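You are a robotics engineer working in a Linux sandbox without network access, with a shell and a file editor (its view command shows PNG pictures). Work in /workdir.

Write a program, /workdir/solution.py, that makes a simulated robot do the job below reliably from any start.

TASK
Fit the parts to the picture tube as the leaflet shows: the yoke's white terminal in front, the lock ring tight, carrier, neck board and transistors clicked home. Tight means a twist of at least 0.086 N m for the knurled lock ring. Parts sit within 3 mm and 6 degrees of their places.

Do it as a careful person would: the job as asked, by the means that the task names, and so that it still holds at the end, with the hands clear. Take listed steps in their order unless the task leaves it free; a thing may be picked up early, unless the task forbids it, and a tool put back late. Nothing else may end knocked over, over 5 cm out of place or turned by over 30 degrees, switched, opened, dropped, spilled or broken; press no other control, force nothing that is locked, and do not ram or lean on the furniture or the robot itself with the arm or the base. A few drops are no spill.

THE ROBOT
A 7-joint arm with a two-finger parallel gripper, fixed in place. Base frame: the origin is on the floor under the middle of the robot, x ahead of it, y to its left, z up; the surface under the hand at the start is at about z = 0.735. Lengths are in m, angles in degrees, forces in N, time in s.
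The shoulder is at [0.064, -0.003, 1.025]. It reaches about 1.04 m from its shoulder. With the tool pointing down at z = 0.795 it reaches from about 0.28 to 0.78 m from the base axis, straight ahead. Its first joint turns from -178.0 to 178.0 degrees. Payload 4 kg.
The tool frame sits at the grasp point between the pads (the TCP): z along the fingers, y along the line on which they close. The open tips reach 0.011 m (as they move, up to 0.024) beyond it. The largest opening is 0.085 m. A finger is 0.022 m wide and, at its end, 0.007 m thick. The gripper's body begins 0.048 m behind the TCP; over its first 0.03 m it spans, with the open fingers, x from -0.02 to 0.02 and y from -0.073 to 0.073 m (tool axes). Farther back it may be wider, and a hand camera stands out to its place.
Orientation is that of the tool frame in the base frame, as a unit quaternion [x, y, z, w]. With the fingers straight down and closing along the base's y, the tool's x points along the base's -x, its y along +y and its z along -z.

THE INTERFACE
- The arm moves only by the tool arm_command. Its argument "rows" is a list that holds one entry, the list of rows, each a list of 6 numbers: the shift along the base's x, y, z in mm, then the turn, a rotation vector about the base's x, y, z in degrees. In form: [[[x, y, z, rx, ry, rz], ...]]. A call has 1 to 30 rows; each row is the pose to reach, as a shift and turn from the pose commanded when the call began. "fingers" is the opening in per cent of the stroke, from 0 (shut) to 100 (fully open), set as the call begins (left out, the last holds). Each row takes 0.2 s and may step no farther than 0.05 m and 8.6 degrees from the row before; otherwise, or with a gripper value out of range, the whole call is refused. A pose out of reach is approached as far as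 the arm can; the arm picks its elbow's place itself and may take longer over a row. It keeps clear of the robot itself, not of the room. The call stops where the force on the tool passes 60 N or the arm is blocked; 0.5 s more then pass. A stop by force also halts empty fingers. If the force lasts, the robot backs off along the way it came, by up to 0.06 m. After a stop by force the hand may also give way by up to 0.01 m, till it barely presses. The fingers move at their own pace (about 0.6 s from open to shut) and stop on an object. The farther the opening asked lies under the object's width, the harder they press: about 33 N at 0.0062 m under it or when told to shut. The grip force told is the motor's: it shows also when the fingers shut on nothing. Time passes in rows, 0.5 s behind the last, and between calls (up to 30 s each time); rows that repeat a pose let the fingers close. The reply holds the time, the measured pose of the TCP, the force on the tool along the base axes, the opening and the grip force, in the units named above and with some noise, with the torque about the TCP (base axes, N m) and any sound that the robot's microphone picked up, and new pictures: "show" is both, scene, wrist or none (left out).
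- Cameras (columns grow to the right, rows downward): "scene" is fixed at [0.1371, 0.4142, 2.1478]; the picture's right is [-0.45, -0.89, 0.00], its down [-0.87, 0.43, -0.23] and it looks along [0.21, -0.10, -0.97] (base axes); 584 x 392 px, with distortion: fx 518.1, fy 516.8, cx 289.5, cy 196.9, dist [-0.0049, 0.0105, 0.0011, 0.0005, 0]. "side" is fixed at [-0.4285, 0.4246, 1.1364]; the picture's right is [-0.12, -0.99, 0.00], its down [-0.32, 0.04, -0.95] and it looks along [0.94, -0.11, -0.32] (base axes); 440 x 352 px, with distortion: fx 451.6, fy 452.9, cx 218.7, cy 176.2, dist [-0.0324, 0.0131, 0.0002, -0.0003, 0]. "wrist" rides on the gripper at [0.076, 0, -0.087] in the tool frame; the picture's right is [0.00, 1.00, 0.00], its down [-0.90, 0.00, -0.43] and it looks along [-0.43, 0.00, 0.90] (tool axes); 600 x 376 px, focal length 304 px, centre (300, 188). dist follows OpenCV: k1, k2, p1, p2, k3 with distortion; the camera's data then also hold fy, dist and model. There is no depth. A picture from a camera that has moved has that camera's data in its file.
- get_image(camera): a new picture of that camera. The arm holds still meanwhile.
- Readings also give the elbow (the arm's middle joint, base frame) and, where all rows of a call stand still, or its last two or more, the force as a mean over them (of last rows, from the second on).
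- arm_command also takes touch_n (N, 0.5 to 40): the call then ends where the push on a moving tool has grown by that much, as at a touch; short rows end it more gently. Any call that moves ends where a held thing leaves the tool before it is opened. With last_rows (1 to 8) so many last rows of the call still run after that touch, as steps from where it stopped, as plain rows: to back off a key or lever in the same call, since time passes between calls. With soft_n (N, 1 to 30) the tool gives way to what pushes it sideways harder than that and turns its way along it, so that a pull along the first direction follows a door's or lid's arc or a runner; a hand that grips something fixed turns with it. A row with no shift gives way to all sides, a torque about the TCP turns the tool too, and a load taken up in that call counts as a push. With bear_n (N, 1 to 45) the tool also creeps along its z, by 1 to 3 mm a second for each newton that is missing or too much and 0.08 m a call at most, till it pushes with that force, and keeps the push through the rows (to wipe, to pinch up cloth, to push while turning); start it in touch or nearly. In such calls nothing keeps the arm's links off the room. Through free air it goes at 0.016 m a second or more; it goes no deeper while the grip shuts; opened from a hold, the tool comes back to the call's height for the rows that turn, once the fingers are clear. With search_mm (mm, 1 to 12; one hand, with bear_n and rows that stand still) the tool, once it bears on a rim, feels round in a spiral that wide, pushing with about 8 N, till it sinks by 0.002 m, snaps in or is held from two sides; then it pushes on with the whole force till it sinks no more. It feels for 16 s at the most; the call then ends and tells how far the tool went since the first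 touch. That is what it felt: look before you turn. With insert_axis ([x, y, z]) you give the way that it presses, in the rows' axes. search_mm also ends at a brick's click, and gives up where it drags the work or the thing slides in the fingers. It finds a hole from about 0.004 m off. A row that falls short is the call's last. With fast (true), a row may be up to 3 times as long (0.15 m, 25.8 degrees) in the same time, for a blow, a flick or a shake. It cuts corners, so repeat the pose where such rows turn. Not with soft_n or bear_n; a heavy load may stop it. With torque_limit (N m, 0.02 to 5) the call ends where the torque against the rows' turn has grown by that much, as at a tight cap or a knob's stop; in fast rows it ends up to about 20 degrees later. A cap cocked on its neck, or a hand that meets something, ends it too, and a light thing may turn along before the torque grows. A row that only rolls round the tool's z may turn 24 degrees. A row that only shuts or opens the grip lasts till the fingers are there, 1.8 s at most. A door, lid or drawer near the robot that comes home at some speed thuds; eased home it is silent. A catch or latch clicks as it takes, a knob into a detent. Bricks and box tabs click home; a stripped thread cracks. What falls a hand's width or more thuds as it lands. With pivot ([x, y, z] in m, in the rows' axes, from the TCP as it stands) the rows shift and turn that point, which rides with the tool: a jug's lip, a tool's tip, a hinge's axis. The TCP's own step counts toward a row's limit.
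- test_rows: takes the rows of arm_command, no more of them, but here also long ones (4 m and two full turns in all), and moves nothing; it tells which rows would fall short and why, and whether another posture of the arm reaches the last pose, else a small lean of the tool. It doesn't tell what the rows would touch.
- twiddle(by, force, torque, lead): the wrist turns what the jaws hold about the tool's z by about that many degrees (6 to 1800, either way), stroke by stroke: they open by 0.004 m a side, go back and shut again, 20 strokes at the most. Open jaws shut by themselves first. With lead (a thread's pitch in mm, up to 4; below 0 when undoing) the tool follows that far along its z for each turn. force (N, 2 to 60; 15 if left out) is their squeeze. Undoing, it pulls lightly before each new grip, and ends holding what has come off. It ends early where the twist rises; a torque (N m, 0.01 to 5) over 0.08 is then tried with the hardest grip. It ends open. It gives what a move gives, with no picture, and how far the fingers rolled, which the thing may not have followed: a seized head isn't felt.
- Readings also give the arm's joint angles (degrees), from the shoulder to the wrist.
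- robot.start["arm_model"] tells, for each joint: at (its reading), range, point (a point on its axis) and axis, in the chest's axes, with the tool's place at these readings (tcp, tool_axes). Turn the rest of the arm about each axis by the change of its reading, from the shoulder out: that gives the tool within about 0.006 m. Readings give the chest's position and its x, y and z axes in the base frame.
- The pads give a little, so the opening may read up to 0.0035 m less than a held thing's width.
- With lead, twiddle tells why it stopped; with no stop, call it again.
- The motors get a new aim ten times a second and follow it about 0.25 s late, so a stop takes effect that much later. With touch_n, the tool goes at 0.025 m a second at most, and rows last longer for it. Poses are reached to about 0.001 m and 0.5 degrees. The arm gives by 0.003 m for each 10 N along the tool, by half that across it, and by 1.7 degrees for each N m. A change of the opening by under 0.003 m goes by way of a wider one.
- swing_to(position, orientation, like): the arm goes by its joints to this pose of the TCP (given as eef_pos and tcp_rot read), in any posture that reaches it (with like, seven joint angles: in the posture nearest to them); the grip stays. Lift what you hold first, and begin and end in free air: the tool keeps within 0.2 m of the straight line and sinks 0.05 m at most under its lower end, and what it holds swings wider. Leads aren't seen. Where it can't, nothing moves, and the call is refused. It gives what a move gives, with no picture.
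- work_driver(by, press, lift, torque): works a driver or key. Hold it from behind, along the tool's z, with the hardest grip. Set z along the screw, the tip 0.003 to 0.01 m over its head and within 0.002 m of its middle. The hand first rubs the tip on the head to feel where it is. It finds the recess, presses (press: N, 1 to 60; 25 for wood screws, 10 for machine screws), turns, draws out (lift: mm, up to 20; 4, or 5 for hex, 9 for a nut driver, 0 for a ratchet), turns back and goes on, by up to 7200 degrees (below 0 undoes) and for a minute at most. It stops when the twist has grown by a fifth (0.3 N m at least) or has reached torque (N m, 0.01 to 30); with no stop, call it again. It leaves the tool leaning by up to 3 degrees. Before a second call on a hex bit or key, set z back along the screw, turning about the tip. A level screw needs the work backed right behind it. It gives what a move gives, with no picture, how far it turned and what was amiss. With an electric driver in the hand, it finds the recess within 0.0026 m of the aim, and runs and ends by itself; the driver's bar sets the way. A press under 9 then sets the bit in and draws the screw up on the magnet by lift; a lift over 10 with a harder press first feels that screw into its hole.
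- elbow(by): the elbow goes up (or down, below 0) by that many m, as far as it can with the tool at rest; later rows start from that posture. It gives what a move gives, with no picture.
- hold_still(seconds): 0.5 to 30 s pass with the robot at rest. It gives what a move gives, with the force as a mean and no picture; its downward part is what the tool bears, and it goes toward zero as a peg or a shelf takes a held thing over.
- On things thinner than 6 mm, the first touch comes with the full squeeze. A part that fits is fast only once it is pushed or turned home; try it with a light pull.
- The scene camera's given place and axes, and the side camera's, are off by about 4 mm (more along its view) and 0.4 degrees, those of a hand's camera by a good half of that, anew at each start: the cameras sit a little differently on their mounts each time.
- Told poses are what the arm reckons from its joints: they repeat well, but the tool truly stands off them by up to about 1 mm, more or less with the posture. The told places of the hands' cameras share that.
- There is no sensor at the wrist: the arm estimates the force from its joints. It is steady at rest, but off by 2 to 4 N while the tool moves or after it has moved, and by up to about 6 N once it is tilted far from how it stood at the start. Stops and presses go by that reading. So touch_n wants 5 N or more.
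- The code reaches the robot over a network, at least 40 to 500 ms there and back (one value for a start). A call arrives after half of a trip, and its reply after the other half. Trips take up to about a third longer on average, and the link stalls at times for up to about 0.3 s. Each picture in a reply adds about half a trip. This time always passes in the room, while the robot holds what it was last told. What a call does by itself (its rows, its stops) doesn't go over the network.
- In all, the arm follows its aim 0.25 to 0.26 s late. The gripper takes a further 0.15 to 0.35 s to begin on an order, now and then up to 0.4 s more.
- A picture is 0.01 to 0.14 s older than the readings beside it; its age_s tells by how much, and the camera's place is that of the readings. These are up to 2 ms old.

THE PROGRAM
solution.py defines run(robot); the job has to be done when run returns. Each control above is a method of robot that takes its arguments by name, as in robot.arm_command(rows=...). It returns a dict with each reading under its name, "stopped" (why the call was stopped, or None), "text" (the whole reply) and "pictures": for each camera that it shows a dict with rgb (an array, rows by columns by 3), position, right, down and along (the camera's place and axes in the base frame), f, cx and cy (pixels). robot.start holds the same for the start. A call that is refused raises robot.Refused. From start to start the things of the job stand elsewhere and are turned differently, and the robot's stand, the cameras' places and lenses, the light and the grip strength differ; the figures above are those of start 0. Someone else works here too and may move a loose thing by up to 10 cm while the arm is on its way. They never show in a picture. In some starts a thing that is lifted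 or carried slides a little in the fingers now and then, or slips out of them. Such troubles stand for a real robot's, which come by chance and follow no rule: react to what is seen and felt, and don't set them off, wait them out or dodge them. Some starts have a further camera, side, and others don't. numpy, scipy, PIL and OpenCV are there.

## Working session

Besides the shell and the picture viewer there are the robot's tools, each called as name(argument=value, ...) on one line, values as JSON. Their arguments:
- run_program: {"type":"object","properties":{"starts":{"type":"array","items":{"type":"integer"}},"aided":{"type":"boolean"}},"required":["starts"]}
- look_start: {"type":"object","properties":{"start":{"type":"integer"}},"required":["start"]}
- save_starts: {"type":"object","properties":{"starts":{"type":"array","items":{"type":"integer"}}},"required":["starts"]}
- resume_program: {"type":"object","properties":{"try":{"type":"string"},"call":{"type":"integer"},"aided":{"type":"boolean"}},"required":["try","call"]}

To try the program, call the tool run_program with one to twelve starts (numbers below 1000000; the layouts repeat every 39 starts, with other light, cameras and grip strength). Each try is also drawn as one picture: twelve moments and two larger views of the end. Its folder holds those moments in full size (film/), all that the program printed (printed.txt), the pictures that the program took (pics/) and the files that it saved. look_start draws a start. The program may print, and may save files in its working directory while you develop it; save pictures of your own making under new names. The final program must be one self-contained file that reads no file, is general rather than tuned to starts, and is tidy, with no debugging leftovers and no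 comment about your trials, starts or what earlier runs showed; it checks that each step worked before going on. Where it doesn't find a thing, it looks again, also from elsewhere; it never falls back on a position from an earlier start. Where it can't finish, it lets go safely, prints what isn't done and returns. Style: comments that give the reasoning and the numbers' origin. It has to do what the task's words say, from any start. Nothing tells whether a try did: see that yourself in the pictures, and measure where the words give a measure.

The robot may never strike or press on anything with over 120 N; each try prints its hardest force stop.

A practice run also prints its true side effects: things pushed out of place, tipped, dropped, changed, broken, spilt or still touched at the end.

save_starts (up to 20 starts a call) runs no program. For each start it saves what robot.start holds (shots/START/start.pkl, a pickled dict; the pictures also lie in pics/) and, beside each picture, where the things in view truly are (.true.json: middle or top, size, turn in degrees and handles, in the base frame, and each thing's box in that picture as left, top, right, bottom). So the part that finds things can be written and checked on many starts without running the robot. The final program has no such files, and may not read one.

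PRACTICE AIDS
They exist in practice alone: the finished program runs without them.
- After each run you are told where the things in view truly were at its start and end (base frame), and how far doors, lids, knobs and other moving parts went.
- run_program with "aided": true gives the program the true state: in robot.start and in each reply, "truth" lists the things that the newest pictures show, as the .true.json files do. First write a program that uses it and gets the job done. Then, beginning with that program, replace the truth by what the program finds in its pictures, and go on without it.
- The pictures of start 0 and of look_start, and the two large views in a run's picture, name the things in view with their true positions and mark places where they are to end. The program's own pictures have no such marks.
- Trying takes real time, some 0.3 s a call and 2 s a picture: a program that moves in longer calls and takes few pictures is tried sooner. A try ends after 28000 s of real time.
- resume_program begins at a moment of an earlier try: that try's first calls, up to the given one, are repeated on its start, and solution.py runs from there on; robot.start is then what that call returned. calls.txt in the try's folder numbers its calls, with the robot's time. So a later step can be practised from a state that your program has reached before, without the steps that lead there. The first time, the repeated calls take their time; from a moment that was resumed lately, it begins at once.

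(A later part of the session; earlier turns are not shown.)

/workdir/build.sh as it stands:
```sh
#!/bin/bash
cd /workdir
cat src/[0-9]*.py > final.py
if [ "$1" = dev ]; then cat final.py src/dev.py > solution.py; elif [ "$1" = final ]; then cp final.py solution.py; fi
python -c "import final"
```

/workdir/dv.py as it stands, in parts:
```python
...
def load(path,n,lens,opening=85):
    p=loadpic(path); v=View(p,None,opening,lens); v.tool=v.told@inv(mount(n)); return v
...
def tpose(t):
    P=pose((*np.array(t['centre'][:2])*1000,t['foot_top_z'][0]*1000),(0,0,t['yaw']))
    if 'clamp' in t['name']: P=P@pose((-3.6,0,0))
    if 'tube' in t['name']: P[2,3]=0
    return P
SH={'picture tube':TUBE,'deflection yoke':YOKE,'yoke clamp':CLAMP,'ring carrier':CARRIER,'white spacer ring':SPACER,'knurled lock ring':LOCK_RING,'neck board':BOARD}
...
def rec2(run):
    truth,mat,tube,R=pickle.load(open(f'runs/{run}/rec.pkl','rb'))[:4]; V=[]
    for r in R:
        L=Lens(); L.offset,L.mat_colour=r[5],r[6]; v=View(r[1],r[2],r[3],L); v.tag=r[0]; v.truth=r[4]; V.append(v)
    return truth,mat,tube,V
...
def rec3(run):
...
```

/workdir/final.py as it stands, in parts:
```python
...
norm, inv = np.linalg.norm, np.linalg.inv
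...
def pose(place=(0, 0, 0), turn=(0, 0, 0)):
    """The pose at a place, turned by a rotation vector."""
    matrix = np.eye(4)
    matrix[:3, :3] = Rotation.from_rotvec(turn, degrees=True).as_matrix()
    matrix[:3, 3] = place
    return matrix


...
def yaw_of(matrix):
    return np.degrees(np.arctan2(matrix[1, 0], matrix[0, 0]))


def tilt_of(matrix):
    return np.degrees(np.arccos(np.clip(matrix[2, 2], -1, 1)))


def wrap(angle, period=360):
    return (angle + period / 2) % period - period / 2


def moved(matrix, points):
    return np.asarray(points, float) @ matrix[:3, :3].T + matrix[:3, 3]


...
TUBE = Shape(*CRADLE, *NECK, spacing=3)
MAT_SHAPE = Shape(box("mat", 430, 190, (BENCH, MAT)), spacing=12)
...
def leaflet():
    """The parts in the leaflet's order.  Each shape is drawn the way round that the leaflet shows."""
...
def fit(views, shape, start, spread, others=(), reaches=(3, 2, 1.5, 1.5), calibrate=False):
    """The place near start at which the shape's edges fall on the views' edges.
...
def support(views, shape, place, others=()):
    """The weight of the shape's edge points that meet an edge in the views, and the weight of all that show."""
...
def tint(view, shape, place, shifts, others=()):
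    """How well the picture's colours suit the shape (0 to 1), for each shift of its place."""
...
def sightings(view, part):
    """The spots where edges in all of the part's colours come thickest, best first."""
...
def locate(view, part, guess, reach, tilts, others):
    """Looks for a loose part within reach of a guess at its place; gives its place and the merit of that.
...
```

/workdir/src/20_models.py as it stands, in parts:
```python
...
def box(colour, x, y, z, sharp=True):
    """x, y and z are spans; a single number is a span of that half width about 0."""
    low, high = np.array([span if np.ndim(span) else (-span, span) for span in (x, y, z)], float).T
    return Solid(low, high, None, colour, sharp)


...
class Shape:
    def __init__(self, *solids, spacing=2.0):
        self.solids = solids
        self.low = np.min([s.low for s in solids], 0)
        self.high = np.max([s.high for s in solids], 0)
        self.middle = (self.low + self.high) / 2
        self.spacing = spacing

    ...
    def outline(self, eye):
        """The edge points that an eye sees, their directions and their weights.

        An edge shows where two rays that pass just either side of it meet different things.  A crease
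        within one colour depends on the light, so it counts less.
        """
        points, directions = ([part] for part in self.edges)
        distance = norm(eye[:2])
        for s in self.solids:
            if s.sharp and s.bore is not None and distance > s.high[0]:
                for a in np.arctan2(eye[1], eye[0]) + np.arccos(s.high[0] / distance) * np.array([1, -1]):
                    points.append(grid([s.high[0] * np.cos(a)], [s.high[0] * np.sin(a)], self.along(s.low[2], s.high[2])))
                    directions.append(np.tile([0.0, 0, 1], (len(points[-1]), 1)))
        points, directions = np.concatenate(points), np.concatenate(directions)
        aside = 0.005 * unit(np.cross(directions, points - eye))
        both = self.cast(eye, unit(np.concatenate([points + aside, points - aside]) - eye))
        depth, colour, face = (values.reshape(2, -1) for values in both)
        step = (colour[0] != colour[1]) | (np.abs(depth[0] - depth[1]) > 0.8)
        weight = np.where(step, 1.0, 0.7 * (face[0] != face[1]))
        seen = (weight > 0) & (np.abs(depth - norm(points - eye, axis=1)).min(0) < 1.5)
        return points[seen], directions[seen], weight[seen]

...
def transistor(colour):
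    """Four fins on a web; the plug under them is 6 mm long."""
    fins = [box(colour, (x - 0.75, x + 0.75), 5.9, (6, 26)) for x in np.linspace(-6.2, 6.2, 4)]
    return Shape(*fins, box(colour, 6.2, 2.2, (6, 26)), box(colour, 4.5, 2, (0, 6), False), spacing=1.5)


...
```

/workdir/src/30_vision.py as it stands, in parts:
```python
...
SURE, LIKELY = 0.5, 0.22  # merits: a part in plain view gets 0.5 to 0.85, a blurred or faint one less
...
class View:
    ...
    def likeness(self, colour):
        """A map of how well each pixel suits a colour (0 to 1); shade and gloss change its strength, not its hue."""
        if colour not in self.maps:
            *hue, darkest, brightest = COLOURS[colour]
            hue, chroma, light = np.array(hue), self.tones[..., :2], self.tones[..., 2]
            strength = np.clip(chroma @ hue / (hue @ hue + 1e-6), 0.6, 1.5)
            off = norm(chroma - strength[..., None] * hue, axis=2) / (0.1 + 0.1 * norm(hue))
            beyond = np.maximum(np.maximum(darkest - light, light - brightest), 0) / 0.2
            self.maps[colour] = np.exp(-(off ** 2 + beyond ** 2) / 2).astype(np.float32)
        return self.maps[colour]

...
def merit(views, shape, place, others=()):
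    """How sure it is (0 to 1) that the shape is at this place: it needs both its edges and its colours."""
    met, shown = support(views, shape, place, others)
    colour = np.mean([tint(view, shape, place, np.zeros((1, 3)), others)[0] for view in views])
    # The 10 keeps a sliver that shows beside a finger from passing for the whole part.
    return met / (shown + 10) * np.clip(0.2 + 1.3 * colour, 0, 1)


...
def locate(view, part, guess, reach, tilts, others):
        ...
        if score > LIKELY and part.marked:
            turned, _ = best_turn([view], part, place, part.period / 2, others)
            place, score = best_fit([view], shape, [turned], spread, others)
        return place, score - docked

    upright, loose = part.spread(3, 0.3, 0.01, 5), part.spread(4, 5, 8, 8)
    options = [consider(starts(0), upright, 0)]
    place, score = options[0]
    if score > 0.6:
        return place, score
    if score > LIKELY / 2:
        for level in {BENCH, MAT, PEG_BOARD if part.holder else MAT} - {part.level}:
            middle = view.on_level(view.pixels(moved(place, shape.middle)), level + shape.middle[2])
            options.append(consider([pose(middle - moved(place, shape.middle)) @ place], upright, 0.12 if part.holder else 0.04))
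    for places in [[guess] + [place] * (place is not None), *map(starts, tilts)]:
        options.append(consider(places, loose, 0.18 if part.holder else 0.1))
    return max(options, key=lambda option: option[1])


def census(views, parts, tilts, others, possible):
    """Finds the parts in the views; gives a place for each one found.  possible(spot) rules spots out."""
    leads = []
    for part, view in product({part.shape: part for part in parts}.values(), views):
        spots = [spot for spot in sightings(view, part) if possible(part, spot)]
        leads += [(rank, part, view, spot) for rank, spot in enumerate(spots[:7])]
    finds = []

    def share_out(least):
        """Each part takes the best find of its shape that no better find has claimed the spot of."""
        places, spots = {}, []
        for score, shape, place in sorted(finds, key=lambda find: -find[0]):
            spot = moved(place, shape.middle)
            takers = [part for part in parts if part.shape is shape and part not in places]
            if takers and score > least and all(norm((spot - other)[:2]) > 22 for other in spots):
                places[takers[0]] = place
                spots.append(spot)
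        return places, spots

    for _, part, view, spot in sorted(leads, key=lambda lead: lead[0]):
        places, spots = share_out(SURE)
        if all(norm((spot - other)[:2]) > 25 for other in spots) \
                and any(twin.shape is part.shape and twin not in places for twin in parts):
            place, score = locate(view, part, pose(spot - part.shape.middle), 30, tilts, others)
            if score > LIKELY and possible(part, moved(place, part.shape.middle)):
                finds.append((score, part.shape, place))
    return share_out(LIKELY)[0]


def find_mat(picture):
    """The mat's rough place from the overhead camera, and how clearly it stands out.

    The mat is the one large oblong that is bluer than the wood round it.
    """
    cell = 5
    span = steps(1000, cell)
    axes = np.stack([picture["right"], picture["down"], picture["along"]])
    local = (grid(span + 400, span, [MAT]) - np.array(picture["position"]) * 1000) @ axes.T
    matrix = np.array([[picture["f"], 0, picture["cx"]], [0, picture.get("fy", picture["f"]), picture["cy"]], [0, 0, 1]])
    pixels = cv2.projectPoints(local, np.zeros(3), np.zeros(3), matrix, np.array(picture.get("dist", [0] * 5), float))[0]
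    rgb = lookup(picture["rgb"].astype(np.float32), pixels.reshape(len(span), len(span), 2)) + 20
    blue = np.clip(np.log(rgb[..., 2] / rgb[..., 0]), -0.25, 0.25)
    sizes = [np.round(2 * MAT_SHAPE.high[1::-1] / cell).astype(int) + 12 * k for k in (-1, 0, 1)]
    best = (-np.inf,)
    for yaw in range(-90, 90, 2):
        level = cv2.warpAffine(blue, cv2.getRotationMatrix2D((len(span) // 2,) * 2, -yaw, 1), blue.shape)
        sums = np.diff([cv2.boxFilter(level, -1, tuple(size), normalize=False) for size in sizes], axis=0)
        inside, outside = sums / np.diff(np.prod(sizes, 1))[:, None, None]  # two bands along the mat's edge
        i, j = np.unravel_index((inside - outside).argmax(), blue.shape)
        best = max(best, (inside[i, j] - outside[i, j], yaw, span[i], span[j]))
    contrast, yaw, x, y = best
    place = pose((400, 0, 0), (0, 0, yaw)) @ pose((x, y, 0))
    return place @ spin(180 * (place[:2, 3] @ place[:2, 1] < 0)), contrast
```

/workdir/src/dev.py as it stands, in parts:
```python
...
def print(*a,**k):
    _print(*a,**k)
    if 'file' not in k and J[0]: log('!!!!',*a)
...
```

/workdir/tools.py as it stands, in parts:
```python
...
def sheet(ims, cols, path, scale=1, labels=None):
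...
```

```bash
cd /workdir && head -64 runs/016_start10/log.txt | cut -c1-230; echo ------; grep -n "red transistor" runs/016_start32/log.txt | head -3; sed -n '/== neck board/,$p' runs/016_start32/log.txt | cut -c1-200 | head -80
```

```text
  43.5 survey: missing ['clamp']
  43.5 == yoke
  43.5   plan w46 lean 0 roll -7 inpart [ 0.  -0.  57.8] y90.0 t0.0
  76.9   locate#8 10 [184.9 -80.2 746.3] y-35.0 t0.0 0.71 [0.71, 0.71] ERR[-0.1 -0.2  0.3] y-0.0 truetilt 0
  76.9     turn 1 0 lead 7.9
  76.9   plan w46 lean 0 roll -6 inpart [-0.   0.  57.8] y90.0 t0.0
  88.2   fetched w 46.0
  91.7     turn 1 0 lead 1.6
  91.7   in_hand#9 True change [ 0.5 -0.4 -0.4] y-0.0 t0.3 [0.67, 0.68] ERR[ 0.2 -0.   0.4] y-0.5 truetilt 0
 103.8   in_hand#10 True change [-0.  -0.1  0.1] y-0.0 t0.1 [0.65, 0.66] ERR[0.3 0.6 0.8] y-0.0 truetilt 0
 103.8   release at [0.3 0.6 8.8] y-0.0 t0.5 F [1.4, 0.5, -2.2]
 112.5     turn 1 -1 lead 6.4
 112.5   inspect#11 True [0.6 0.4 0.2] y-1.0 t0.2 [0.74, 0.74] ERR[0.6 0.4 0.2] y-1.0 truetilt 0
 112.5 == clamp
 128.7 survey: missing []
 128.7   plan w40.8 lean 60 roll 70 inpart [ 3.4 -4.  26.6] y-90.0 t20.0
 164.5   locate#15 10 [ 291.2 -252.2  746. ] y-177.0 t0.0 0.07 [0.07, 0.07, 0.08, 0.11] ERR[-144.  -135.4   15. ] y55.0 truetilt 35
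 164.5   locate#15 60 [ 221.7 -280.5  746. ] y-177.0 t0.0 0.0 [0.0, 0.04, 0.0, 0.01] ERR[-213.5 -163.6   15. ] y55.0 truetilt 35
 170.6      > out of reach, approached as far as the arm can: row 15 (row 15: the arm would meet the robot's body; short by 0.007 m and 0.0 degrees)
 170.6 !!!! clamp: a pose was out of reach
 190.4 survey: missing []
 190.4   plan w34 lean 26 roll -17 inpart [ 2.1 -0.  26.4] y180.0 t10.0
 226.8   locate#19 10 [ 431.9 -117.   744.9] y128.4 t37.0 0.66 [0.4, 0.7, 0.76, 0.23, 0.25] ERR[-3.3 -0.1 13.9] y0.4 truetilt 35
 226.8     turn 1 0 lead 4.8
 226.8   plan w34 lean 28 roll -55 inpart [ 1.9  0.8 26.4] y-156.0 t10.0
 226.8   plan w34 lean 28 roll -55 inpart [ 1.9  0.8 26.4] y-156.0 t10.0
 233.1   locate#20 10 [ 432.1 -116.6  745. ] y126.6 t37.3 0.66 [0.76, 0.53, 0.76, 0.27, 0.26] ERR[-3.1  0.3 14. ] y-1.4 truetilt 35
 233.1     turn 1 1 lead 3.6
 233.1   plan w34 lean 28 roll -56 inpart [ 1.9  0.8 26.4] y-156.0 t10.0
 241.6   fetched w 33.4
 253.2     turn 1 -12 lead 3.9
 253.2   in_hand#21 True change [-0.1  0.8  0. ] y-12.0 t2.2 [0.54, 0.57] ERR[0.4 0.1 1.7] y-0.2 truetilt 4
 253.2     track [0.8 0.4 0. ] y-0.0 t0.0 [0.86]
 254.9     turn 1 0 lead 6.0
 254.9   in_hand#22 True change [-0.  0. -0.] y-0.0 t0.8 [0.6, 0.6] ERR[0.4 0.2 0.7] y-0.4 truetilt 2
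 264.0   in_hand#23 True change [ 0.3 -0.  -0. ] y-0.0 t0.7 [0.57, 0.58] ERR[-0.   0.3  0.1] y-0.8 truetilt 1
 264.0   release at [-0.4 -0.2  0.1] y0.2 t0.8 F [0.5, 1.1, 4.4]
 273.8     track [-0.5 -0.7  0. ] y0.1 t0.0 [0.78]
 273.8     turn 1 2 lead 2.0
 278.8     turn 2 2 lead 10.4
 278.8   inspect#25 True [-0.3  0.2  0. ] y2.0 t0.2 [0.53, 0.54] ERR[-0.4 -0.1  0. ] y1.0 truetilt 0
 278.8 == carrier
 278.8   plan w28.8 lean 19 roll -100 inpart [-0.  -0.  50.8] y15.0 t0.0
 284.3   locate#26 10 [-254.9   47.2  728.8] y45.2 t27.9 0.26 [0.11, 0.13, 0.14, 0.36, 0.21] ERR[-522.6  107.   -17.2] y0.2 truetilt 0
 284.3   locate#26 60 [-255.4   47.6  727.7] y44.5 t26.7 0.22 [0.09, 0.14, 0.32, 0.14] ERR[-523.1  107.5  -18.3] y-0.5 truetilt 0
 300.6 survey: missing []
 300.6   plan w28.8 lean 0 roll 37 inpart [ 0.   0.  50.8] y-0.0 t0.0
 334.7   locate#30 10 [267.8 -60.1 746.2] y89.9 t0.0 0.66 [0.66] ERR[ 0.1 -0.2  0.2] y-0.0 truetilt 0
 334.7   plan w28.8 lean 0 roll 37 inpart [ 0.   0.  50.8] y-0.0 t0.0
 343.7   fetched w 28.9
 348.3   in_hand#31 True change [-0.2 -0.2 -0.4] y0.0 t0.4 [0.55, 0.59] ERR[ 0.4 -0.6  0. ] y-0.1 truetilt 0
 348.3     track [-0.1  0.9  0. ] y-0.1 t0.0 [0.85]
 359.7      > heard: snap
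 359.7      > STOP stopped in row 30: the force on the tool changed by as much as was asked; the commanded pose now lies on the r w 28.9 F [-1.6, 0.6, 1.0]
 359.7   release at [ 0.  -1.1 -0.1] y90.0 t0.0 F [-1.6, 0.6, 1.0]
 364.6   inspect#32 True [-0.  -0.5  0.3] y0.0 t0.2 [0.56, 0.56] ERR[0.1 0.1 0.3] y-0.0 truetilt 0
 364.6 == black magnet ring
 364.6   plan w42 lean 0 roll -32 inpart [-0.  -0.  19.1] y-90.0 t0.0
 368.5      > out of reach, approached as far as the arm can: row 13 (row 13: joint 1 at its end (1 is at the shoulder); short by 0.006 m and 0.0 degrees)
 368.5 !!!! black magnet ring: a pose was out of reach
 369.6      > out of reach, approached as far as the arm can: row 2 (row 2: joint 1 at its end (1 is at the shoulder); short by 0.007 m and 0.0 degrees)
 369.6 !!!! Stopped: a pose was out of reach. Not done: black magnet ring, black magnet ring, white spacer, red magnet ring, red magnet ring, white spacer, blue magnet ring, blue magnet ring, lock ring, neck board, red transistor,
------
217: 912.1 == red transistor
 871.1 == neck board
 871.1   plan w66 lean 15 roll 32 inpart [-0.  -1.7 23.9] y90.0 t15.0
 876.4   locate#80 10 [365.1  43.1 746.5] y0.1 t0.0 0.65 [0.65] ERR[ 0.3 -0.3  0.5] y0.2 truetilt 0
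 876.4   plan w66 lean 15 roll 33 inpart [-0.  -1.7 23.9] y90.0 t15.0
 892.5   fetched w 65.9
 897.1   in_hand#81 True change [ 0.3  0.8 -0.5] y-0.0 t1.7 [0.63, 0.65] ERR[ 0.7 -0.5  1. ] y0.3 truetilt 1
 897.1     track [ 0.  -0.9 -0. ] y-0.0 t0.0 [0.84]
 906.9      > heard: snap
 906.9      > STOP stopped in row 13: the force on the tool changed by as much as was asked; the commanded pose now lies on the r w 65.9 F [-1.4, 0.0, 3.9]
 906.9   release at [ 0.6 -0.1  0.7] y0.4 t0.5 F [-1.4, 0.0, 3.9]
 912.1   inspect#82 True [-0.   0.   0.3] y0.2 t0.2 [0.64, 0.64] ERR[ 0.  -0.6  0.3] y0.2 truetilt 0
 912.1 == red transistor
 912.1   plan w12 lean 0 roll 125 inpart [ 0.   0.  36.3] y0.0 t0.0
 921.4   locate#83 10 [365.2 -32.  751.9] y179.7 t0.0 0.43 [0.36, 0.25, 0.48, 0.46, 0.29] ERR[ 0.4  0.  -0.1] y-0.3 truetilt 0
 921.4   plan w12 lean 0 roll 125 inpart [ 0.   0.  36.3] y-0.0 t0.0
 936.8   fetched w 12.1
 948.4   in_hand#84 True change [0.8 1.9 0. ] y0.8 t0.7 [0.38, 0.38] ERR[ 0.6 -0.3 -1. ] y0.7 truetilt 0
 948.4     track [0.  0.4 0. ] y0.2 t0.0 [0.67]
 950.7   in_hand#85 True change [ 0.1 -0.5  0.1] y0.2 t0.5 [0.38, 0.41] ERR[-0.1 -0.2 -0.7] y1.3 truetilt 0
 950.7     track [0.1 0.2 0. ] y-0.1 t0.0 [0.66]
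 956.2      > heard: snap
 956.2   release at [-0.2 -0.1 -0.3] y-0.2 t0.4 F [-0.3, -1.5, 8.2]
 964.8     track [-0.1 -0.4  0. ] y0.1 t0.0 [0.62]
 964.8   inspect#86 True [ 0.2  0.1 -0.3] y-1.3 t0.3 [0.45, 0.47] ERR[ 0.3  0.1 -0.8] y-0.1 truetilt 0
 964.8 == green transistor
 964.8   plan None
 969.8   locate#87 10 [ 364.7 -109.5  752. ] y9.1 t0.0 0.28 [0.3, 0.27, 0.37, 0.23, 0.22] ERR[ 0.3  0.3 -0. ] y9.3 truetilt 0
 969.8   locate#87 60 [ 364.3 -109.8  752. ] y-0.4 t0.0 0.37 [0.36, 0.3, 0.39, 0.22, 0.26] ERR[-0.1 -0.1  0. ] y-0.3 truetilt 0
 969.8   plan w12 lean 0 roll -51 inpart [ 0.   0.  36.3] y0.0 t0.0
 969.8   plan w12 lean 0 roll -51 inpart [ 0.   0.  36.3] y0.0 t0.0
 979.3   locate#88 10 [ 364.  -110.3  752. ] y0.5 t0.0 0.45 [0.39, 0.28, 0.48, 0.42, 0.21] ERR[-0.5 -0.6 -0. ] y0.7 truetilt 0
 979.3   plan w12 lean 0 roll -50 inpart [-0.   0.  36.3] y-0.0 t0.0
 991.2   fetched w 12.1
 996.0   in_hand#89 True change [0.8 1.7 0. ] y0.2 t0.5 [0.39, 0.41] ERR[ 0.4 -0.4  0.4] y0.4 truetilt 1
 996.0     track [-0.2  0.3  0. ] y-0.2 t0.0 [0.58]
 998.3   in_hand#90 True change [ 0. -0.  0.] y-0.0 t0.2 [0.37, 0.37] ERR[ 0.3  0.  -0.1] y-0.1 truetilt 1
 998.3     track [-0.1  0.1  0. ] y0.0 t0.0 [0.59]
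1003.8      > heard: snap
1003.8      > STOP stopped in row 11: the force on the tool changed by as much as was asked; the commanded pose now lies on the r w 12.1 F [0.4, 0.5, 2.8]
1003.8   release at [ 0.3 -0.5  0.3] y-0.2 t0.4 F [0.4, 0.5, 2.8]
1012.0     track [ 0.5 -0.4  0. ] y-0.1 t0.0 [0.55]
1012.0   inspect#91 True [-0.2  0.  -0.2] y-0.5 t0.3 [0.45, 0.47] ERR[ 0.8  0.1 -0.7] y-0.5 truetilt 0
1012.0 == blue transistor
1012.0   plan None
1017.0   locate#92 10 [356.6  81.3 752. ] y56.4 t0.0 0.01 [0.01, 0.01, 0.02, 0.04] 
1017.0   locate#92 60 [289.7  73.2 752. ] y-62.9 t0.0 0.01 [0.01, 0.0, 0.05, 0.15] 
1034.7 survey: missing []
1034.7   plan None
1069.0   locate#96 10 [396.6 -32.  752. ] y-179.1 t0.0 0.08 [0.08, 0.09, 0.09, 0.14] 
1069.0   locate#96 60 [364.3 -76.8 740. ] y60.5 t26.2 0.22 [0.2, 0.21, 0.22, 0.4, 0.07] 
1087.5 survey: missing []
1087.5   plan w12 lean 15 roll 69 inpart [ 9.2  0.  44.3] y-0.0 t15.0
1124.5   locate#100 10 [-94.2 -86.4 752. ] y-178.4 t0.0 0.15 [0.15, 0.01, 0.26, 0.02, 0.01] 
1124.5   locate#100 60 [-21.6 -86.8 752. ] y-103.9 t0.0 0.02 [0.02, 0.04, 0.03, 0.14] 
1144.9 survey: missing []
1144.9   plan None
1180.6   locate#104 10 [-135.4  -65.1  752. ] y-91.4 t0.0 0.2 [0.2, 0.2, 0.18, 0.14, 0.37] 
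1180.6   locate#104 60 [-109.9  -60.7  752. ] y-170.5 t0.0 0.09 [0.09, 0.09, 0.1, 0.09] 
1198.2 survey: missing []
1198.2   plan None
1232.7   locate#108 10 [ 353.9 -134.   753.3] y83.0 t91.9 0.25 [0.06, 0.13, 0.08, 0.43] 
1232.7   locate#108 60 [364.1 -71.7 752. ] y179.6 t0.0 0.52 [0.51, 0.27, 0.52, 0.49, 0.13] 
1232.7   plan w12 lean 0 roll -53 inpart [-0.   0.  36.3] y180.0 t0.0
1232.7   plan w12 lean 0 roll -53 inpart [-0.   0.  36.3] y180.0 t0.0
1241.2   locate#109 10 [364.3 -71.9 752. ] y-179.5 t0.0 0.47 [0.41, 0.33, 0.53, 0.44, 0.24] 
1241.2   plan w12 lean 0 roll -52 inpart [-0.   0.  36.3] y180.0 t0.0
1256.1   fetched w 12.1
1260.8   in_hand#110 True change [-0.3  1.9  0. ] y0.9 t0.6 [0.4, 0.39] 
1260.8     track [-0.9  0.3  0. ] y-0.1 t0.0 [0.5]
1267.5      > heard: snap
1267.5      > STOP stopped in row 12: the force on the tool changed by as much as was asked; the commanded pose now lies on the r w 12.1 F [-1.0, 0.2, 3.1]
1267.5   release at [ 0.1 -0.4 -0.5] y-179.9 t0.1 F [-1.0, 0.2, 3.1]
1275.7     track [ 0.5 -0.   0. ] y0.1 t0.0 [0.48]
1275.7   inspect#111 True [ 0.3  0.2 -0.2] y-0.6 t0.2 [0.5, 0.51] 
```

```bash
cd /workdir && sed -n 1,40p runs/016_start10/calls.txt | cut -c1-200; cat tools.py | head -60
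```

```text
1 1.0 s arm_command
2 9.8 s swing_to
3 10.6 s arm_command
4 16.1 s arm_command
5 20.2 s arm_command
6 24.3 s arm_command
7 28.5 s arm_command
8 33.5 s arm_command
9 40.3 s arm_command
10 41.3 s arm_command
11 43.5 s arm_command
12 76.9 s arm_command
13 78.5 s arm_command
14 79.6 s arm_command
15 80.6 s arm_command
16 81.7 s arm_command
17 84.5 s arm_command
18 86.3 s arm_command
19 88.2 s arm_command
20 91.7 s arm_command
21 93.2 s arm_command
22 94.2 s arm_command
23 95.3 s arm_command
24 96.3 s arm_command
25 103.0 s arm_command
26 103.8 s arm_command
27 106.0 s arm_command
28 107.5 s arm_command
29 112.5 s arm_command
30 118.4 s arm_command
31 125.6 s arm_command
32 126.6 s arm_command
33 128.7 s arm_command
34 164.5 s arm_command
35 170.6 s arm_command
36 172.2 s arm_command
37 178.9 s arm_command
38 180.5 s arm_command
39 187.2 s arm_command
40 188.3 s arm_command
import numpy as np, cv2, pickle, json, glob
from PIL import Image
def sheet(ims, cols, path, scale=1, labels=None):
    ims=[cv2.resize(i,None,fx=scale,fy=scale,interpolation=cv2.INTER_CUBIC if scale>1 else cv2.INTER_AREA) if scale!=1 else i for i in ims]
    h=max(i.shape[0] for i in ims); w=max(i.shape[1] for i in ims)
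    rows=(len(ims)+cols-1)//cols
    S=np.zeros((rows*h,cols*w,3),np.uint8)
    for k,i in enumerate(ims):
        if i.ndim==2: i=np.dstack([i]*3)
        i=np.ascontiguousarray(i).copy()
        if labels is not None: cv2.putText(i,str(labels[k]),(3,14),cv2.FONT_HERSHEY_SIMPLEX,0.5,(255,255,0),1,cv2.LINE_AA)
        S[k//cols*h:k//cols*h+i.shape[0],k%cols*w:k%cols*w+i.shape[1]]=i
    Image.fromarray(S).save(path)
def start(n): return pickle.load(open(f'/workdir/shots/{n}/start.pkl','rb'))
def truth(n,cam='scene'): return json.load(open(f'/workdir/shots/{n}/pics/000_{cam}.true.json'))['things']
def ray(p,uv):
    uv=np.asarray(uv,float).reshape(-1,2)
    K=np.array([[p['f'],0,p['cx']],[0,p.get('fy',p['f']),p['cy']],[0,0,1]])
    n=cv2.undistortPoints(uv.reshape(-1,1,2),K,np.asarray(p.get('dist',np.zeros(5)),float)).reshape(-1,2)
    d=n[:,:1]*np.asarray(p['right'])+n[:,1:]*np.asarray(p['down'])+np.asarray(p['along'])
    return d/np.linalg.norm(d,axis=1,keepdims=True)
def proj(p,X):
    X=np.asarray(X,float); sh=X.shape[:-1]; X=X.reshape(-1,3)-np.asarray(p['position'])
    z=X@np.asarray(p['along']); x=X@np.asarray(p['right'])/z; y=X@np.asarray(p['down'])/z
    if 'dist' in p:
        k1,k2,p1,p2,k3=p['dist']; r=x*x+y*y; c=1+k1*r+k2*r*r+k3*r**3
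        x,y=x*c+2*p1*x*y+p2*(r+2*x*x),y*c+p1*(r+2*y*y)+2*p2*x*y
    return np.stack([x*p['f']+p['cx'],y*p.get('fy',p['f'])+p['cy']],-1).reshape(*sh,2)
def tri(obs):
    A=np.zeros((3,3));b=np.zeros(3)
    for p,uv in obs:
        d=ray(p,uv)[0]; M=np.eye(3)-np.outer(d,d); A+=M; b+=M@np.asarray(p['position'])
    return np.linalg.solve(A,b)
def onz(p,uv,z):
    d=ray(p,uv); o=np.asarray(p['position'])
    return o+d*((z-o[2])/d[:,2:3])
def tube(n):
    tb=[x for x in truth(n) if x['name']=='picture tube'][0]
    a=np.radians(tb['yaw'])
    return np.array([*tb['centre'][:2],0]),np.array([[np.cos(a),-np.sin(a),0],[np.sin(a),np.cos(a),0],[0,0,1]])
def loadpic(path):
    p=json.load(open(path.replace('.png','.json'))); p={k:(np.array(v) if isinstance(v,list) else v) for k,v in p.items()}
    p['rgb']=np.array(Image.open(path).convert('RGB')); return p
```

```bash
cd /workdir && cat > t10.py <<'E'
from dv import *
V=rec3('016_start32')
for k,v in enumerate(V):
    if v.tag=='survey' or 'listcomp' in v.tag: print(k,v.tag,v.n,end='; ')
ims=[V[k].rgb for k in (5,6,7,93,94,95)]
sheet(ims,2,'tmp/a.png',1.3)
E
python t10.py
```

```text
5 survey 0; 6 survey 0; 7 survey 0; 9 survey 0; 10 survey 0; 11 survey 0; 93 survey 15; 94 survey 15; 95 survey 15; 97 survey 15; 98 survey 15; 99 survey 15; 101 survey 15; 102 survey 15; 103 survey 15; 105 survey 15; 106 survey 15; 107 survey 15; 
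```

View /workdir/tmp/a.png

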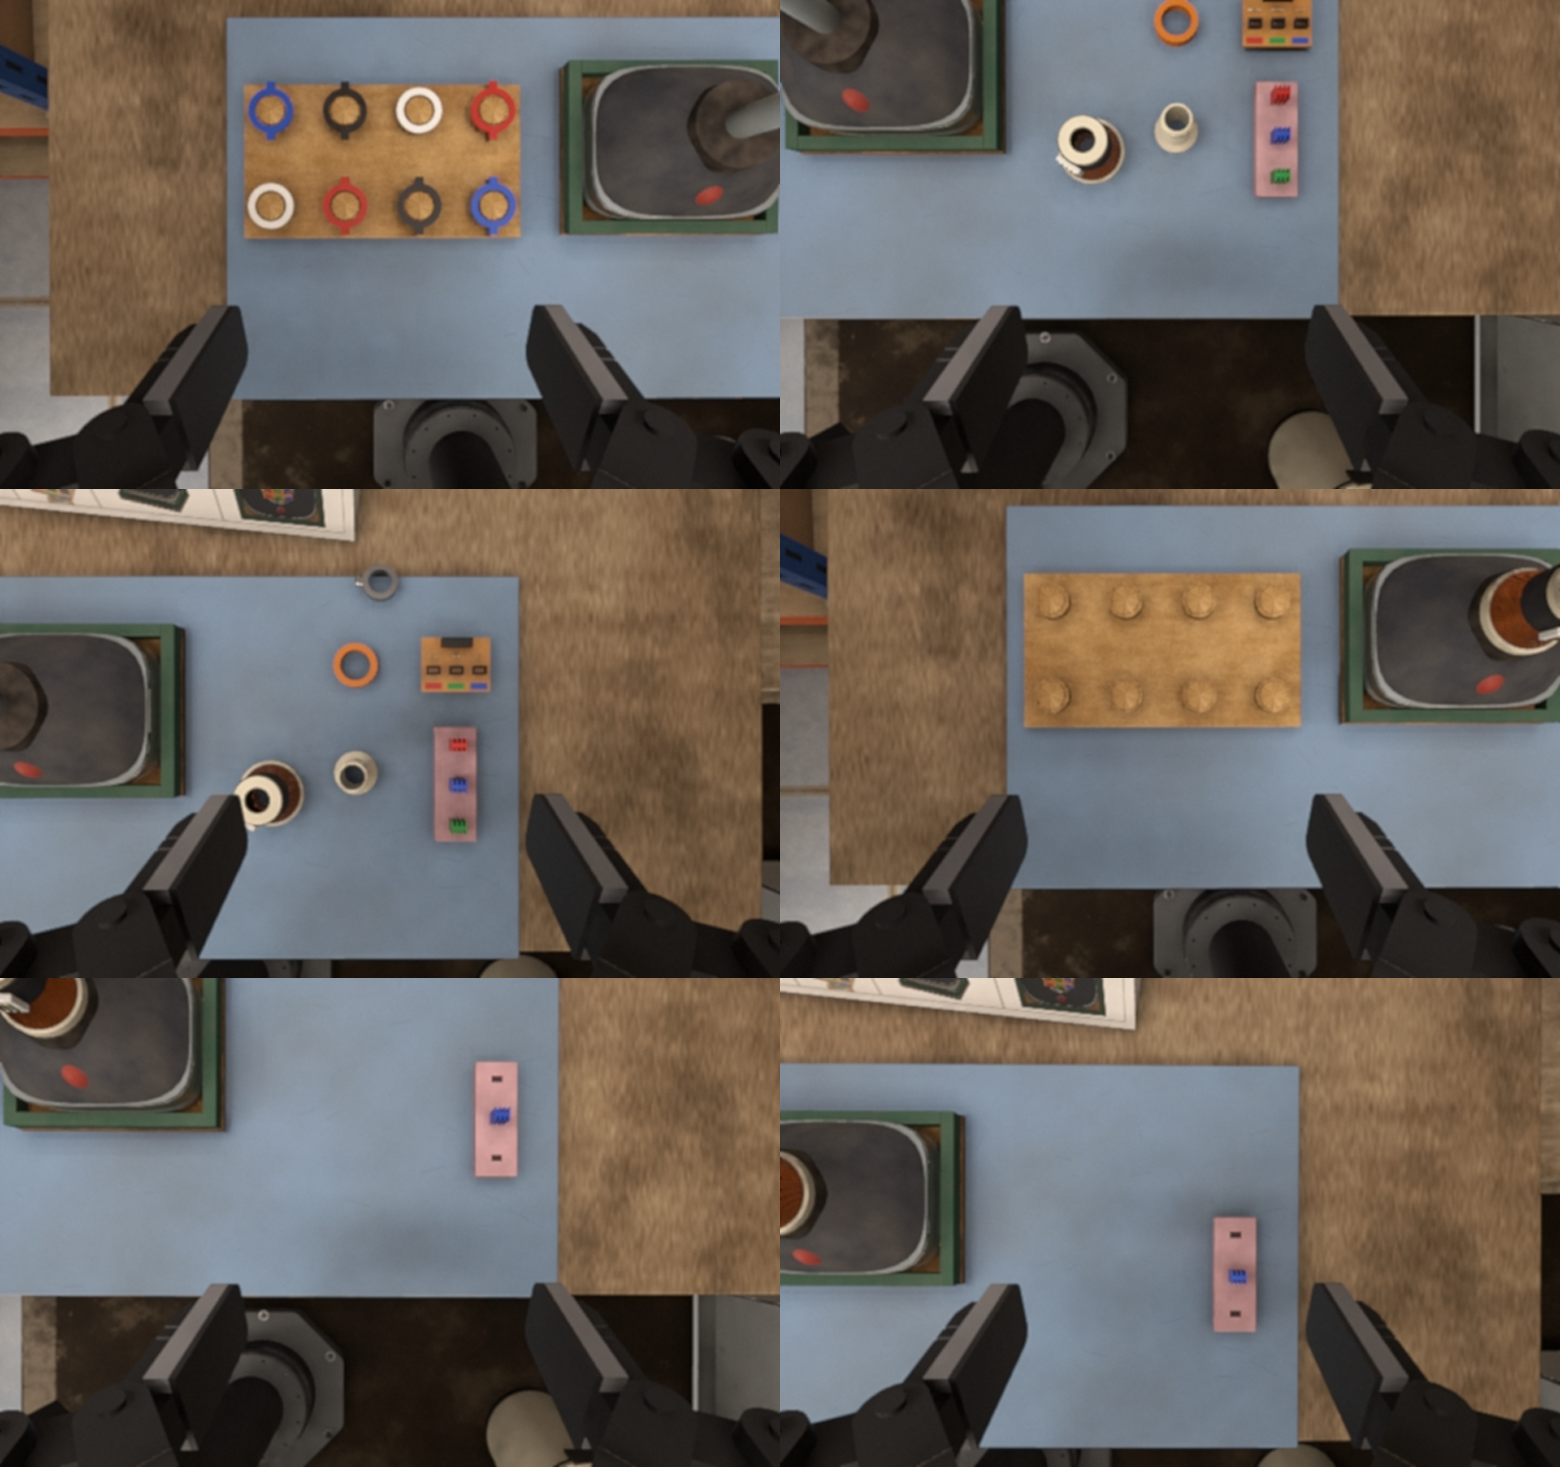

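```bash
cd /workdir && cat > t11.py <<'E'
from dv import *
import sys, multiprocessing as mp
import final
parts=leaflet()
def same(t,p): return t['name'] in SH and SH[t['name']].solids[0].colour==p.shape.solids[0].colour and np.allclose(SH[t['name']].high,p.shape.high)
def surveys():
    out=[]
    for n in (4,10,19,23,27,29,32,36,11,13): out.append((f'013_start{n}',(5,7,8)))
    for n in (10,15,27,32): out.append((f'016_start{n}',(5,6,7)))
    return out
def load_set(run,idx):
    truth,mat,tube,V=rec2(run)
    if run>'014': tube=rec3(run)[5].tube
    views=[V[k] for k in idx]
    mat=fit(views,MAT_SHAPE,tube@pose((0,-55,0)),[20,20,.01,.01,.01,2],[(TUBE,tube)],(20,12,6,3,2))
    fix=tube@inv(tpose(truth[0]))
    return truth,mat,tube,views,fix
def work(a):
    run,idx=a; truth,mat,tube,views,fix=load_set(run,idx); R=[]
    others=[(TUBE,tube)]
    for p in {p.shape:p for p in parts}.values():
        T=[fix@tpose(t) for t in truth if same(t,p)]
        if p.name=='blue transistor':
            g=[fix@tpose(t) for t in truth if 'transistor' in t['name']]
            if len(g)==2:
                ys=[moved(inv(tube),x[:3,3]) for x in g]; y=[y for y in (-32,-71,-110) if all(abs(y-q[1])>10 for q in ys)][0]
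                T=[tube@pose((ys[0][0],y,752))]
        for vi,v in enumerate(views):
            sp=[s for s in sightings(v,p) if abs(moved(inv(mat),s)[0])<540 and -200<moved(inv(mat),s)[1]<225][:7]
            for rank,s in enumerate(sp):
                place,score=locate(v,p,pose(s-p.shape.middle),30,[25,90],others)
                if place is None: continue
                met,shown=support([v],p.shape,place,others); col=tint(v,p.shape,place,np.zeros((1,3)),others)[0]
                d=min([norm((moved(place,p.shape.middle)-moved(t,p.shape.middle))[:2]) for t in T],default=999)
                ds=min([norm((s-moved(t,p.shape.middle))[:2]) for t in T],default=999)
                R.append(dict(run=run,part=p.name,view=vi,rank=rank,score=score,met=met,shown=shown,col=col,d=d,ds=ds,tilt=tilt_of(place),place=place,at=moved(inv(tube),place[:3,3])))
    return R
if __name__=='__main__':
    with mp.Pool(2) as P: R=sum(P.map(work,surveys(),1),[])
    pickle.dump(R,open('tmp/stats.pkl','wb')); print(len(R))
E
export OMP_NUM_THREADS=1 OPENBLAS_NUM_THREADS=1; time timeout 570 python t11.py
```

```text
real	9m30.019s
user	0m0.391s
sys	0m0.081s
```

```bash
cd /workdir && pkill -f t11.py; sed -i 's/^if __name__.*/if __name__=="__main__":/; /mp.Pool/d; /pickle.dump(R/d' t11.py && cat >> t11.py <<'E'
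    k=int(sys.argv[1])
    for a in surveys()[k::2]:
        t0=time.time(); R=work(a); pickle.dump(R,open(f'tmp/stats_{a[0]}.pkl','wb')); print(a,len(R),time.time()-t0,flush=True)
E
export OMP_NUM_THREADS=1 OPENBLAS_NUM_THREADS=1; (python t11.py 0 > tmp/s0.txt 2>&1 &) ; (python t11.py 1 > tmp/s1.txt 2>&1 &) ; sleep 240; cat tmp/s0.txt tmp/s1.txt
```

```text
('013_start4', (5, 7, 8)) 220 158.02996468544006
('013_start10', (5, 7, 8)) 222 155.98089957237244
```

```bash
cd /workdir && sleep 560; cat tmp/s0.txt tmp/s1.txt
```

```text
('013_start4', (5, 7, 8)) 220 158.02996468544006
('013_start19', (5, 7, 8)) 229 143.98383116722107
('013_start27', (5, 7, 8)) 227 160.78567361831665
('013_start32', (5, 7, 8)) 224 153.16044425964355
('013_start11', (5, 7, 8)) 226 93.48581743240356
('016_start10', (5, 6, 7)) 226 91.3138153553009
('013_start10', (5, 7, 8)) 222 155.98089957237244
('013_start23', (5, 7, 8)) 221 142.91424083709717
('013_start29', (5, 7, 8)) 221 160.1813199520111
('013_start36', (5, 7, 8)) 220 143.08865785598755
('013_start13', (5, 7, 8)) 224 98.02060985565186
('016_start15', (5, 6, 7)) 220 91.9125566482544
```

```bash
cd /workdir && sleep 330; cat tmp/s0.txt tmp/s1.txt | wc -l; cat > t12.py <<'E'
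from dv import *
R=sum([pickle.load(open(f,'rb')) for f in sorted(glob.glob('tmp/stats_*.pkl'))],[])
import matplotlib; matplotlib.use('Agg'); import matplotlib.pyplot as plt
names=list(dict.fromkeys(r['part'] for r in R))
fig,ax=plt.subplots(3,4,figsize=(16,11))
for a,n in zip(ax.flat,names):
    for r in R:
        if r['part']!=n: continue
        x,y,_=r['at']
        if abs(x)<108 and abs(y)<90 or y>152: continue
        true=r['d']<6
        a.plot(r['met']/(r['shown']+10),r['col'],('o' if r['tilt']<0.5 else 'x'),color='g' if true else ('orange' if r['d']<22 else 'r'),ms=4)
    a.set_title(n); a.set_xlim(0,1); a.set_ylim(0,1)
plt.tight_layout(); plt.savefig('tmp/a.png',dpi=90)
E
python t12.py
```

```text
14Traceback (most recent call last):
  File "/workdir/t12.py", line 3, in <module>
    import matplotlib; matplotlib.use('Agg'); import matplotlib.pyplot as plt
    ^^^^^^^^^^^^^^^^^
ModuleNotFoundError: No module named 'matplotlib'
```

```bash
cd /workdir && cat > t12.py <<'E'
from dv import *
R=sum([pickle.load(open(f,'rb')) for f in sorted(glob.glob('tmp/stats_*.pkl'))],[])
names=list(dict.fromkeys(r['part'] for r in R)); ims=[]
for n in names:
    im=np.full((300,300,3),30,np.uint8)
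    for k in range(1,5): im[60*k]=70; im[:,60*k]=70
    for r in R:
        if r['part']!=n: continue
        x,y,_=r['at']
        if abs(x)<108 and abs(y)<90 or y>152: continue
        c=(0,255,0) if r['d']<6 else ((255,200,0) if r['d']<22 else (255,60,60))
        p=(int(300*r['met']/(r['shown']+10)),int(298-295*r['col']))
        cv2.circle(im,p,3,c,-1) if r['tilt']<0.5 else cv2.drawMarker(im,p,c,cv2.MARKER_TILTED_CROSS,6)
    im[:,-2:]=255; im[-1]=255
    ims.append(im)
sheet(ims,4,'tmp/a.png',1,names)
E
python t12.py
```

```text
(no output)
```

View /workdir/tmp/a.png

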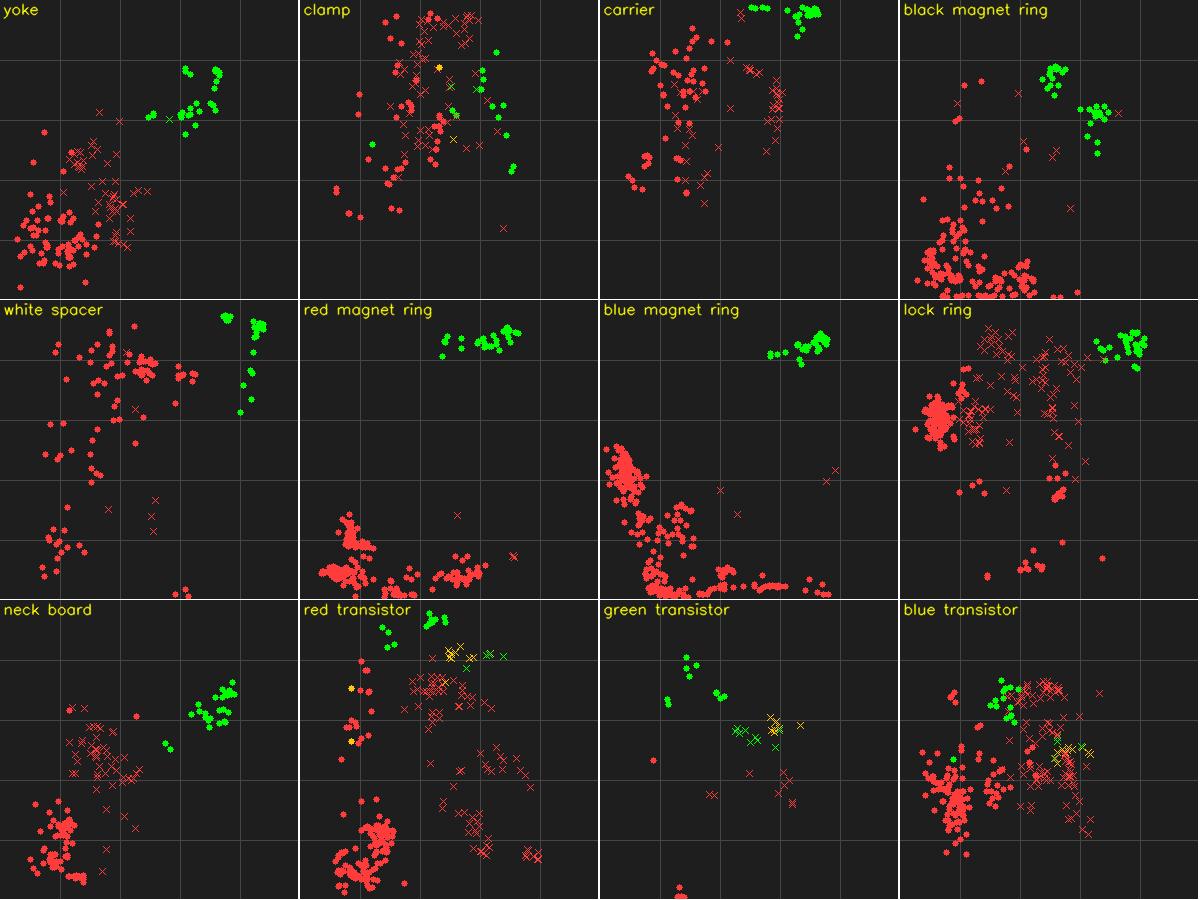

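```bash
cd /workdir && python - <<'E'
import re
def sub(path,old,new):
    s=open(path).read(); assert s.count(old)==1,(path,old,s.count(old)); open(path,'w').write(s.replace(old,new))
M='src/20_models.py'; V='src/30_vision.py'
sub(M,'''    def __init__(self, *solids, spacing=2.0):
        self.solids = solids''','''    """Edges are sampled at this spacing; the detail within one colour can be made out from this range."""

    def __init__(self, *solids, spacing=2.0, detail_range=np.inf):
        self.solids, self.detail_range = solids, detail_range''')
sub(M,'''        step = (colour[0] != colour[1]) | (np.abs(depth[0] - depth[1]) > 0.8)
        weight = np.where(step, 1.0, 0.7 * (face[0] != face[1]))
''','''        inner = np.where(np.abs(depth[0] - depth[1]) > 0.8, 1.0, 0.7 * (face[0] != face[1]))
        weight = np.where(colour[0] != colour[1], 1.0, inner * min(1, self.detail_range / norm(eye)) ** 2)
''')
sub(M,'''    """Four fins on a web; the plug under them is 6 mm long."""''','''    """Four fins on a web, over a plug 6 long.  From 150 away a fin is 3 px wide; from farther they run together."""''')
sub(M,'''box(colour, 4.5, 2, (0, 6), False), spacing=1.5)''','''box(colour, 4.5, 2, (0, 6), False), spacing=1.5, detail_range=150)''')
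sub(V,'''            self.maps[colour] = np.exp(-(off ** 2 + beyond ** 2) / 2).astype(np.float32)
''','''            suits = np.exp(-(off ** 2 + beyond ** 2) / 2).astype(np.float32)
            if colour != "mat":  # the mat is half way to blue and to grey: what suits it better counts less
                suits *= np.minimum(suits / (self.likeness("mat") + 1e-3), 1) ** 2
            self.maps[colour] = suits
''')
sub(V,'np.clip(0.2 + 1.3 * colour, 0, 1)','min(0.1 + 1.5 * colour, 1)')
sub(V,'''    if score > 0.6:
        return place, score''','''    if score > 0.6 or not tilts:
        return place, score''')
s=open(V).read()
a=s.index('def census('); b=s.index('def find_mat(')
s=s[:a]+'''def census(views, parts, tilts, others, possible):
    """Finds the parts in the views; gives a place for each one found.  possible(part, spot) rules spots out."""
    leads, finds = [], []
    for part, view in product({part.shape: part for part in parts}.values(), views):
        spots = [spot for spot in sightings(view, part) if possible(part, spot)]
        leads += [(rank, part, view, spot) for rank, spot in enumerate(spots[:7])]

    def share_out(least):
        """Each part takes the best find of its shape that no better find has claimed the spot of."""
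        places, spots = {}, []
        for score, shape, place in sorted(finds, key=lambda find: -find[0]):
            spot = moved(place, shape.middle)
            takers = [part for part in parts if part.shape is shape and part not in places]
            if takers and score > least and all(norm((spot - other)[:2]) > 22 for other in spots):
                places[takers[0]] = place
                spots.append(spot)
        return places, spots

    # One ring-shaped part can pass for another up to a merit of 0.65, and more easily if it may be tilted.
    # So all that stand upright claim their spots first, and only the rest is looked for at a tilt.
    for ways, enough in (([], 0.7), (tilts, 0.42)):
        for _, part, view, spot in sorted(leads, key=lambda lead: lead[0]):
            places, spots = share_out(enough)
            if all(norm((spot - other)[:2]) > 25 for other in spots) \\
                    and any(twin.shape is part.shape and twin not in places for twin in parts):
                place, score = locate(view, part, pose(spot - part.shape.middle), 30, ways, others)
                if score > LIKELY and possible(part, moved(place, part.shape.middle)):
                    finds.append((score, part.shape, place))
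    return share_out(LIKELY)[0]


'''+s[b:]
open(V,'w').write(s)
E
./build.sh; cat > t8.py <<'E'
from t11 import *
def run_set(run,idx,tilts):
    truth,mat,tube,views,fix=load_set(run,idx); out=[]; t0=time.time(); S={}
    def possible(part,s):
        x,y,_=np.abs(moved(inv(tube),s)); a,c,_=moved(inv(mat),s); return abs(a)<540 and -200<c<208 and (x>108 or y>90)
    def loc(*a):
        r=locate(*a); S[id(r[0])]=r; return r
    final.locate=loc
    found=census(views,parts,tilts,[(TUBE,tube)],possible)
    for p in parts:
        if p not in found: out.append('MISSING '+p.name); continue
        P=found[p]; m=S[id(P)][1]
        c=[t for t in truth if same(t,p)]
        if not c: out.append(f'{m:.2f}@{moved(inv(tube),P[:3,3]).round()}t{tilt_of(P):.0f}'); continue
        t=min(c,key=lambda t:norm((fix@tpose(t)-P)[:2,3])); d=inv(fix@tpose(t))@P
        y=wrap(yaw_of(d),p.period or 1)
        if norm(d[:3,3])>3 or abs(y)>9 or tilt_of(d)>1: out.append(f"[{p.name} {m:.2f} {d[:3,3].round()} y{y:.0f} t{tilt_of(d):.0f}/{t['tilt']}]")
        else: out.append(f'{m:.2f}'[1:])
    print(run,f'{time.time()-t0:.0f}s',len(S),*out,flush=True)
for a in surveys()[int(sys.argv[1])::2]: run_set(*a,[25,90])
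E
export OMP_NUM_THREADS=1 OPENBLAS_NUM_THREADS=1; python t8.py 0 > tmp/s0.txt 2>&1 & python t8.py 1 > tmp/s1.txt 2>&1; wait; cat tmp/s0.txt tmp/s1.txt
```

```text
013_start4 29s 167 .72 [clamp 0.49 [-0. -0.  7.] y19 t26/26] .72 .68 .51 .87 .72 .65 .85 .73 .66 .81 .77 .47 .42 0.42@[365. -71. 752.]t0
013_start19 19s 212 .67 .61 .66 .63 .49 .84 .70 .59 .53 .72 .70 .76 .74 .55 .47 0.38@[365. -72. 752.]t0
013_start27 18s 148 .72 .62 .72 .65 .55 .87 .69 .61 .85 .74 .68 .79 .77 .52 .47 0.40@[364. -70. 752.]t0
013_start32 38s 264 .62 [clamp 0.59 [366.   9.  16.] y-179 t121/0] .56 .57 .50 .76 .49 .48 .75 .62 .57 .69 .66 .53 [green transistor 0.33 [ 1.  1. -0.] y4 t6/0] 0.30@[365. -72. 752.]t0
013_start11 18s 180 .72 .66 .70 .60 .52 .85 .68 .61 .67 .73 .66 .76 .70 .50 .45 0.38@[364. -71. 752.]t0
016_start10 22s 138 .73 [clamp 0.41 [-13. 188.  27.] y-128 t79/35] .73 .68 .53 .88 .69 .66 .86 .75 .72 .81 .75 .50 .45 0.41@[365. -71. 752.]t0
016_start27 19s 133 .72 .62 .72 .66 .54 .88 .69 .64 .87 .75 .73 .77 .75 .53 .47 0.39@[364. -71. 752.]t0
013_start10 19s 156 .73 [clamp 0.26 [409. 736.  29.] y-138 t72/35] .72 .65 .47 .87 .69 .61 .86 .74 .65 .80 .73 .55 .44 0.32@[370. -65. 735.]t0
013_start23 20s 215 [yoke 0.64 [ 1. -1.  0.] y-135 t0/0] .61 .69 .65 .52 .85 .70 .62 .62 .74 .68 .79 .72 .49 .42 0.36@[365. -72. 752.]t0
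013_start29 38s 263 .64 [clamp 0.45 [ 8.  3. 11.] y-167 t0/0] .63 .55 .50 .77 .48 .48 .76 .66 .59 .70 .67 .47 .34 0.35@[365. -69. 752.]t0
013_start36 29s 160 .72 .63 .71 .63 .51 .86 .70 .67 .85 .72 .68 .76 .74 .50 .40 0.23@[364. -70. 752.]t0
013_start13 18s 128 .73 .53 .71 .70 .50 .87 .73 .63 .86 .75 .71 .82 .76 .55 .43 0.37@[365. -71. 752.]t0
016_start15 21s 203 .63 [clamp 0.56 [-2.  7. 11.] y5 t0/0] .66 .66 .53 .83 .64 .60 .58 .74 .74 .80 .74 .49 .43 0.38@[365. -70. 752.]t0
016_start32 45s 253 .62 [clamp 0.40 [249. 394.  17.] y168 t101/0] .54 .58 .50 .75 .54 .54 .75 .68 .57 .72 .64 .50 [green transistor 0.35 [ 1.  1. -0.] y3 t7/0] 0.26@[365. -71. 752.]t0
```

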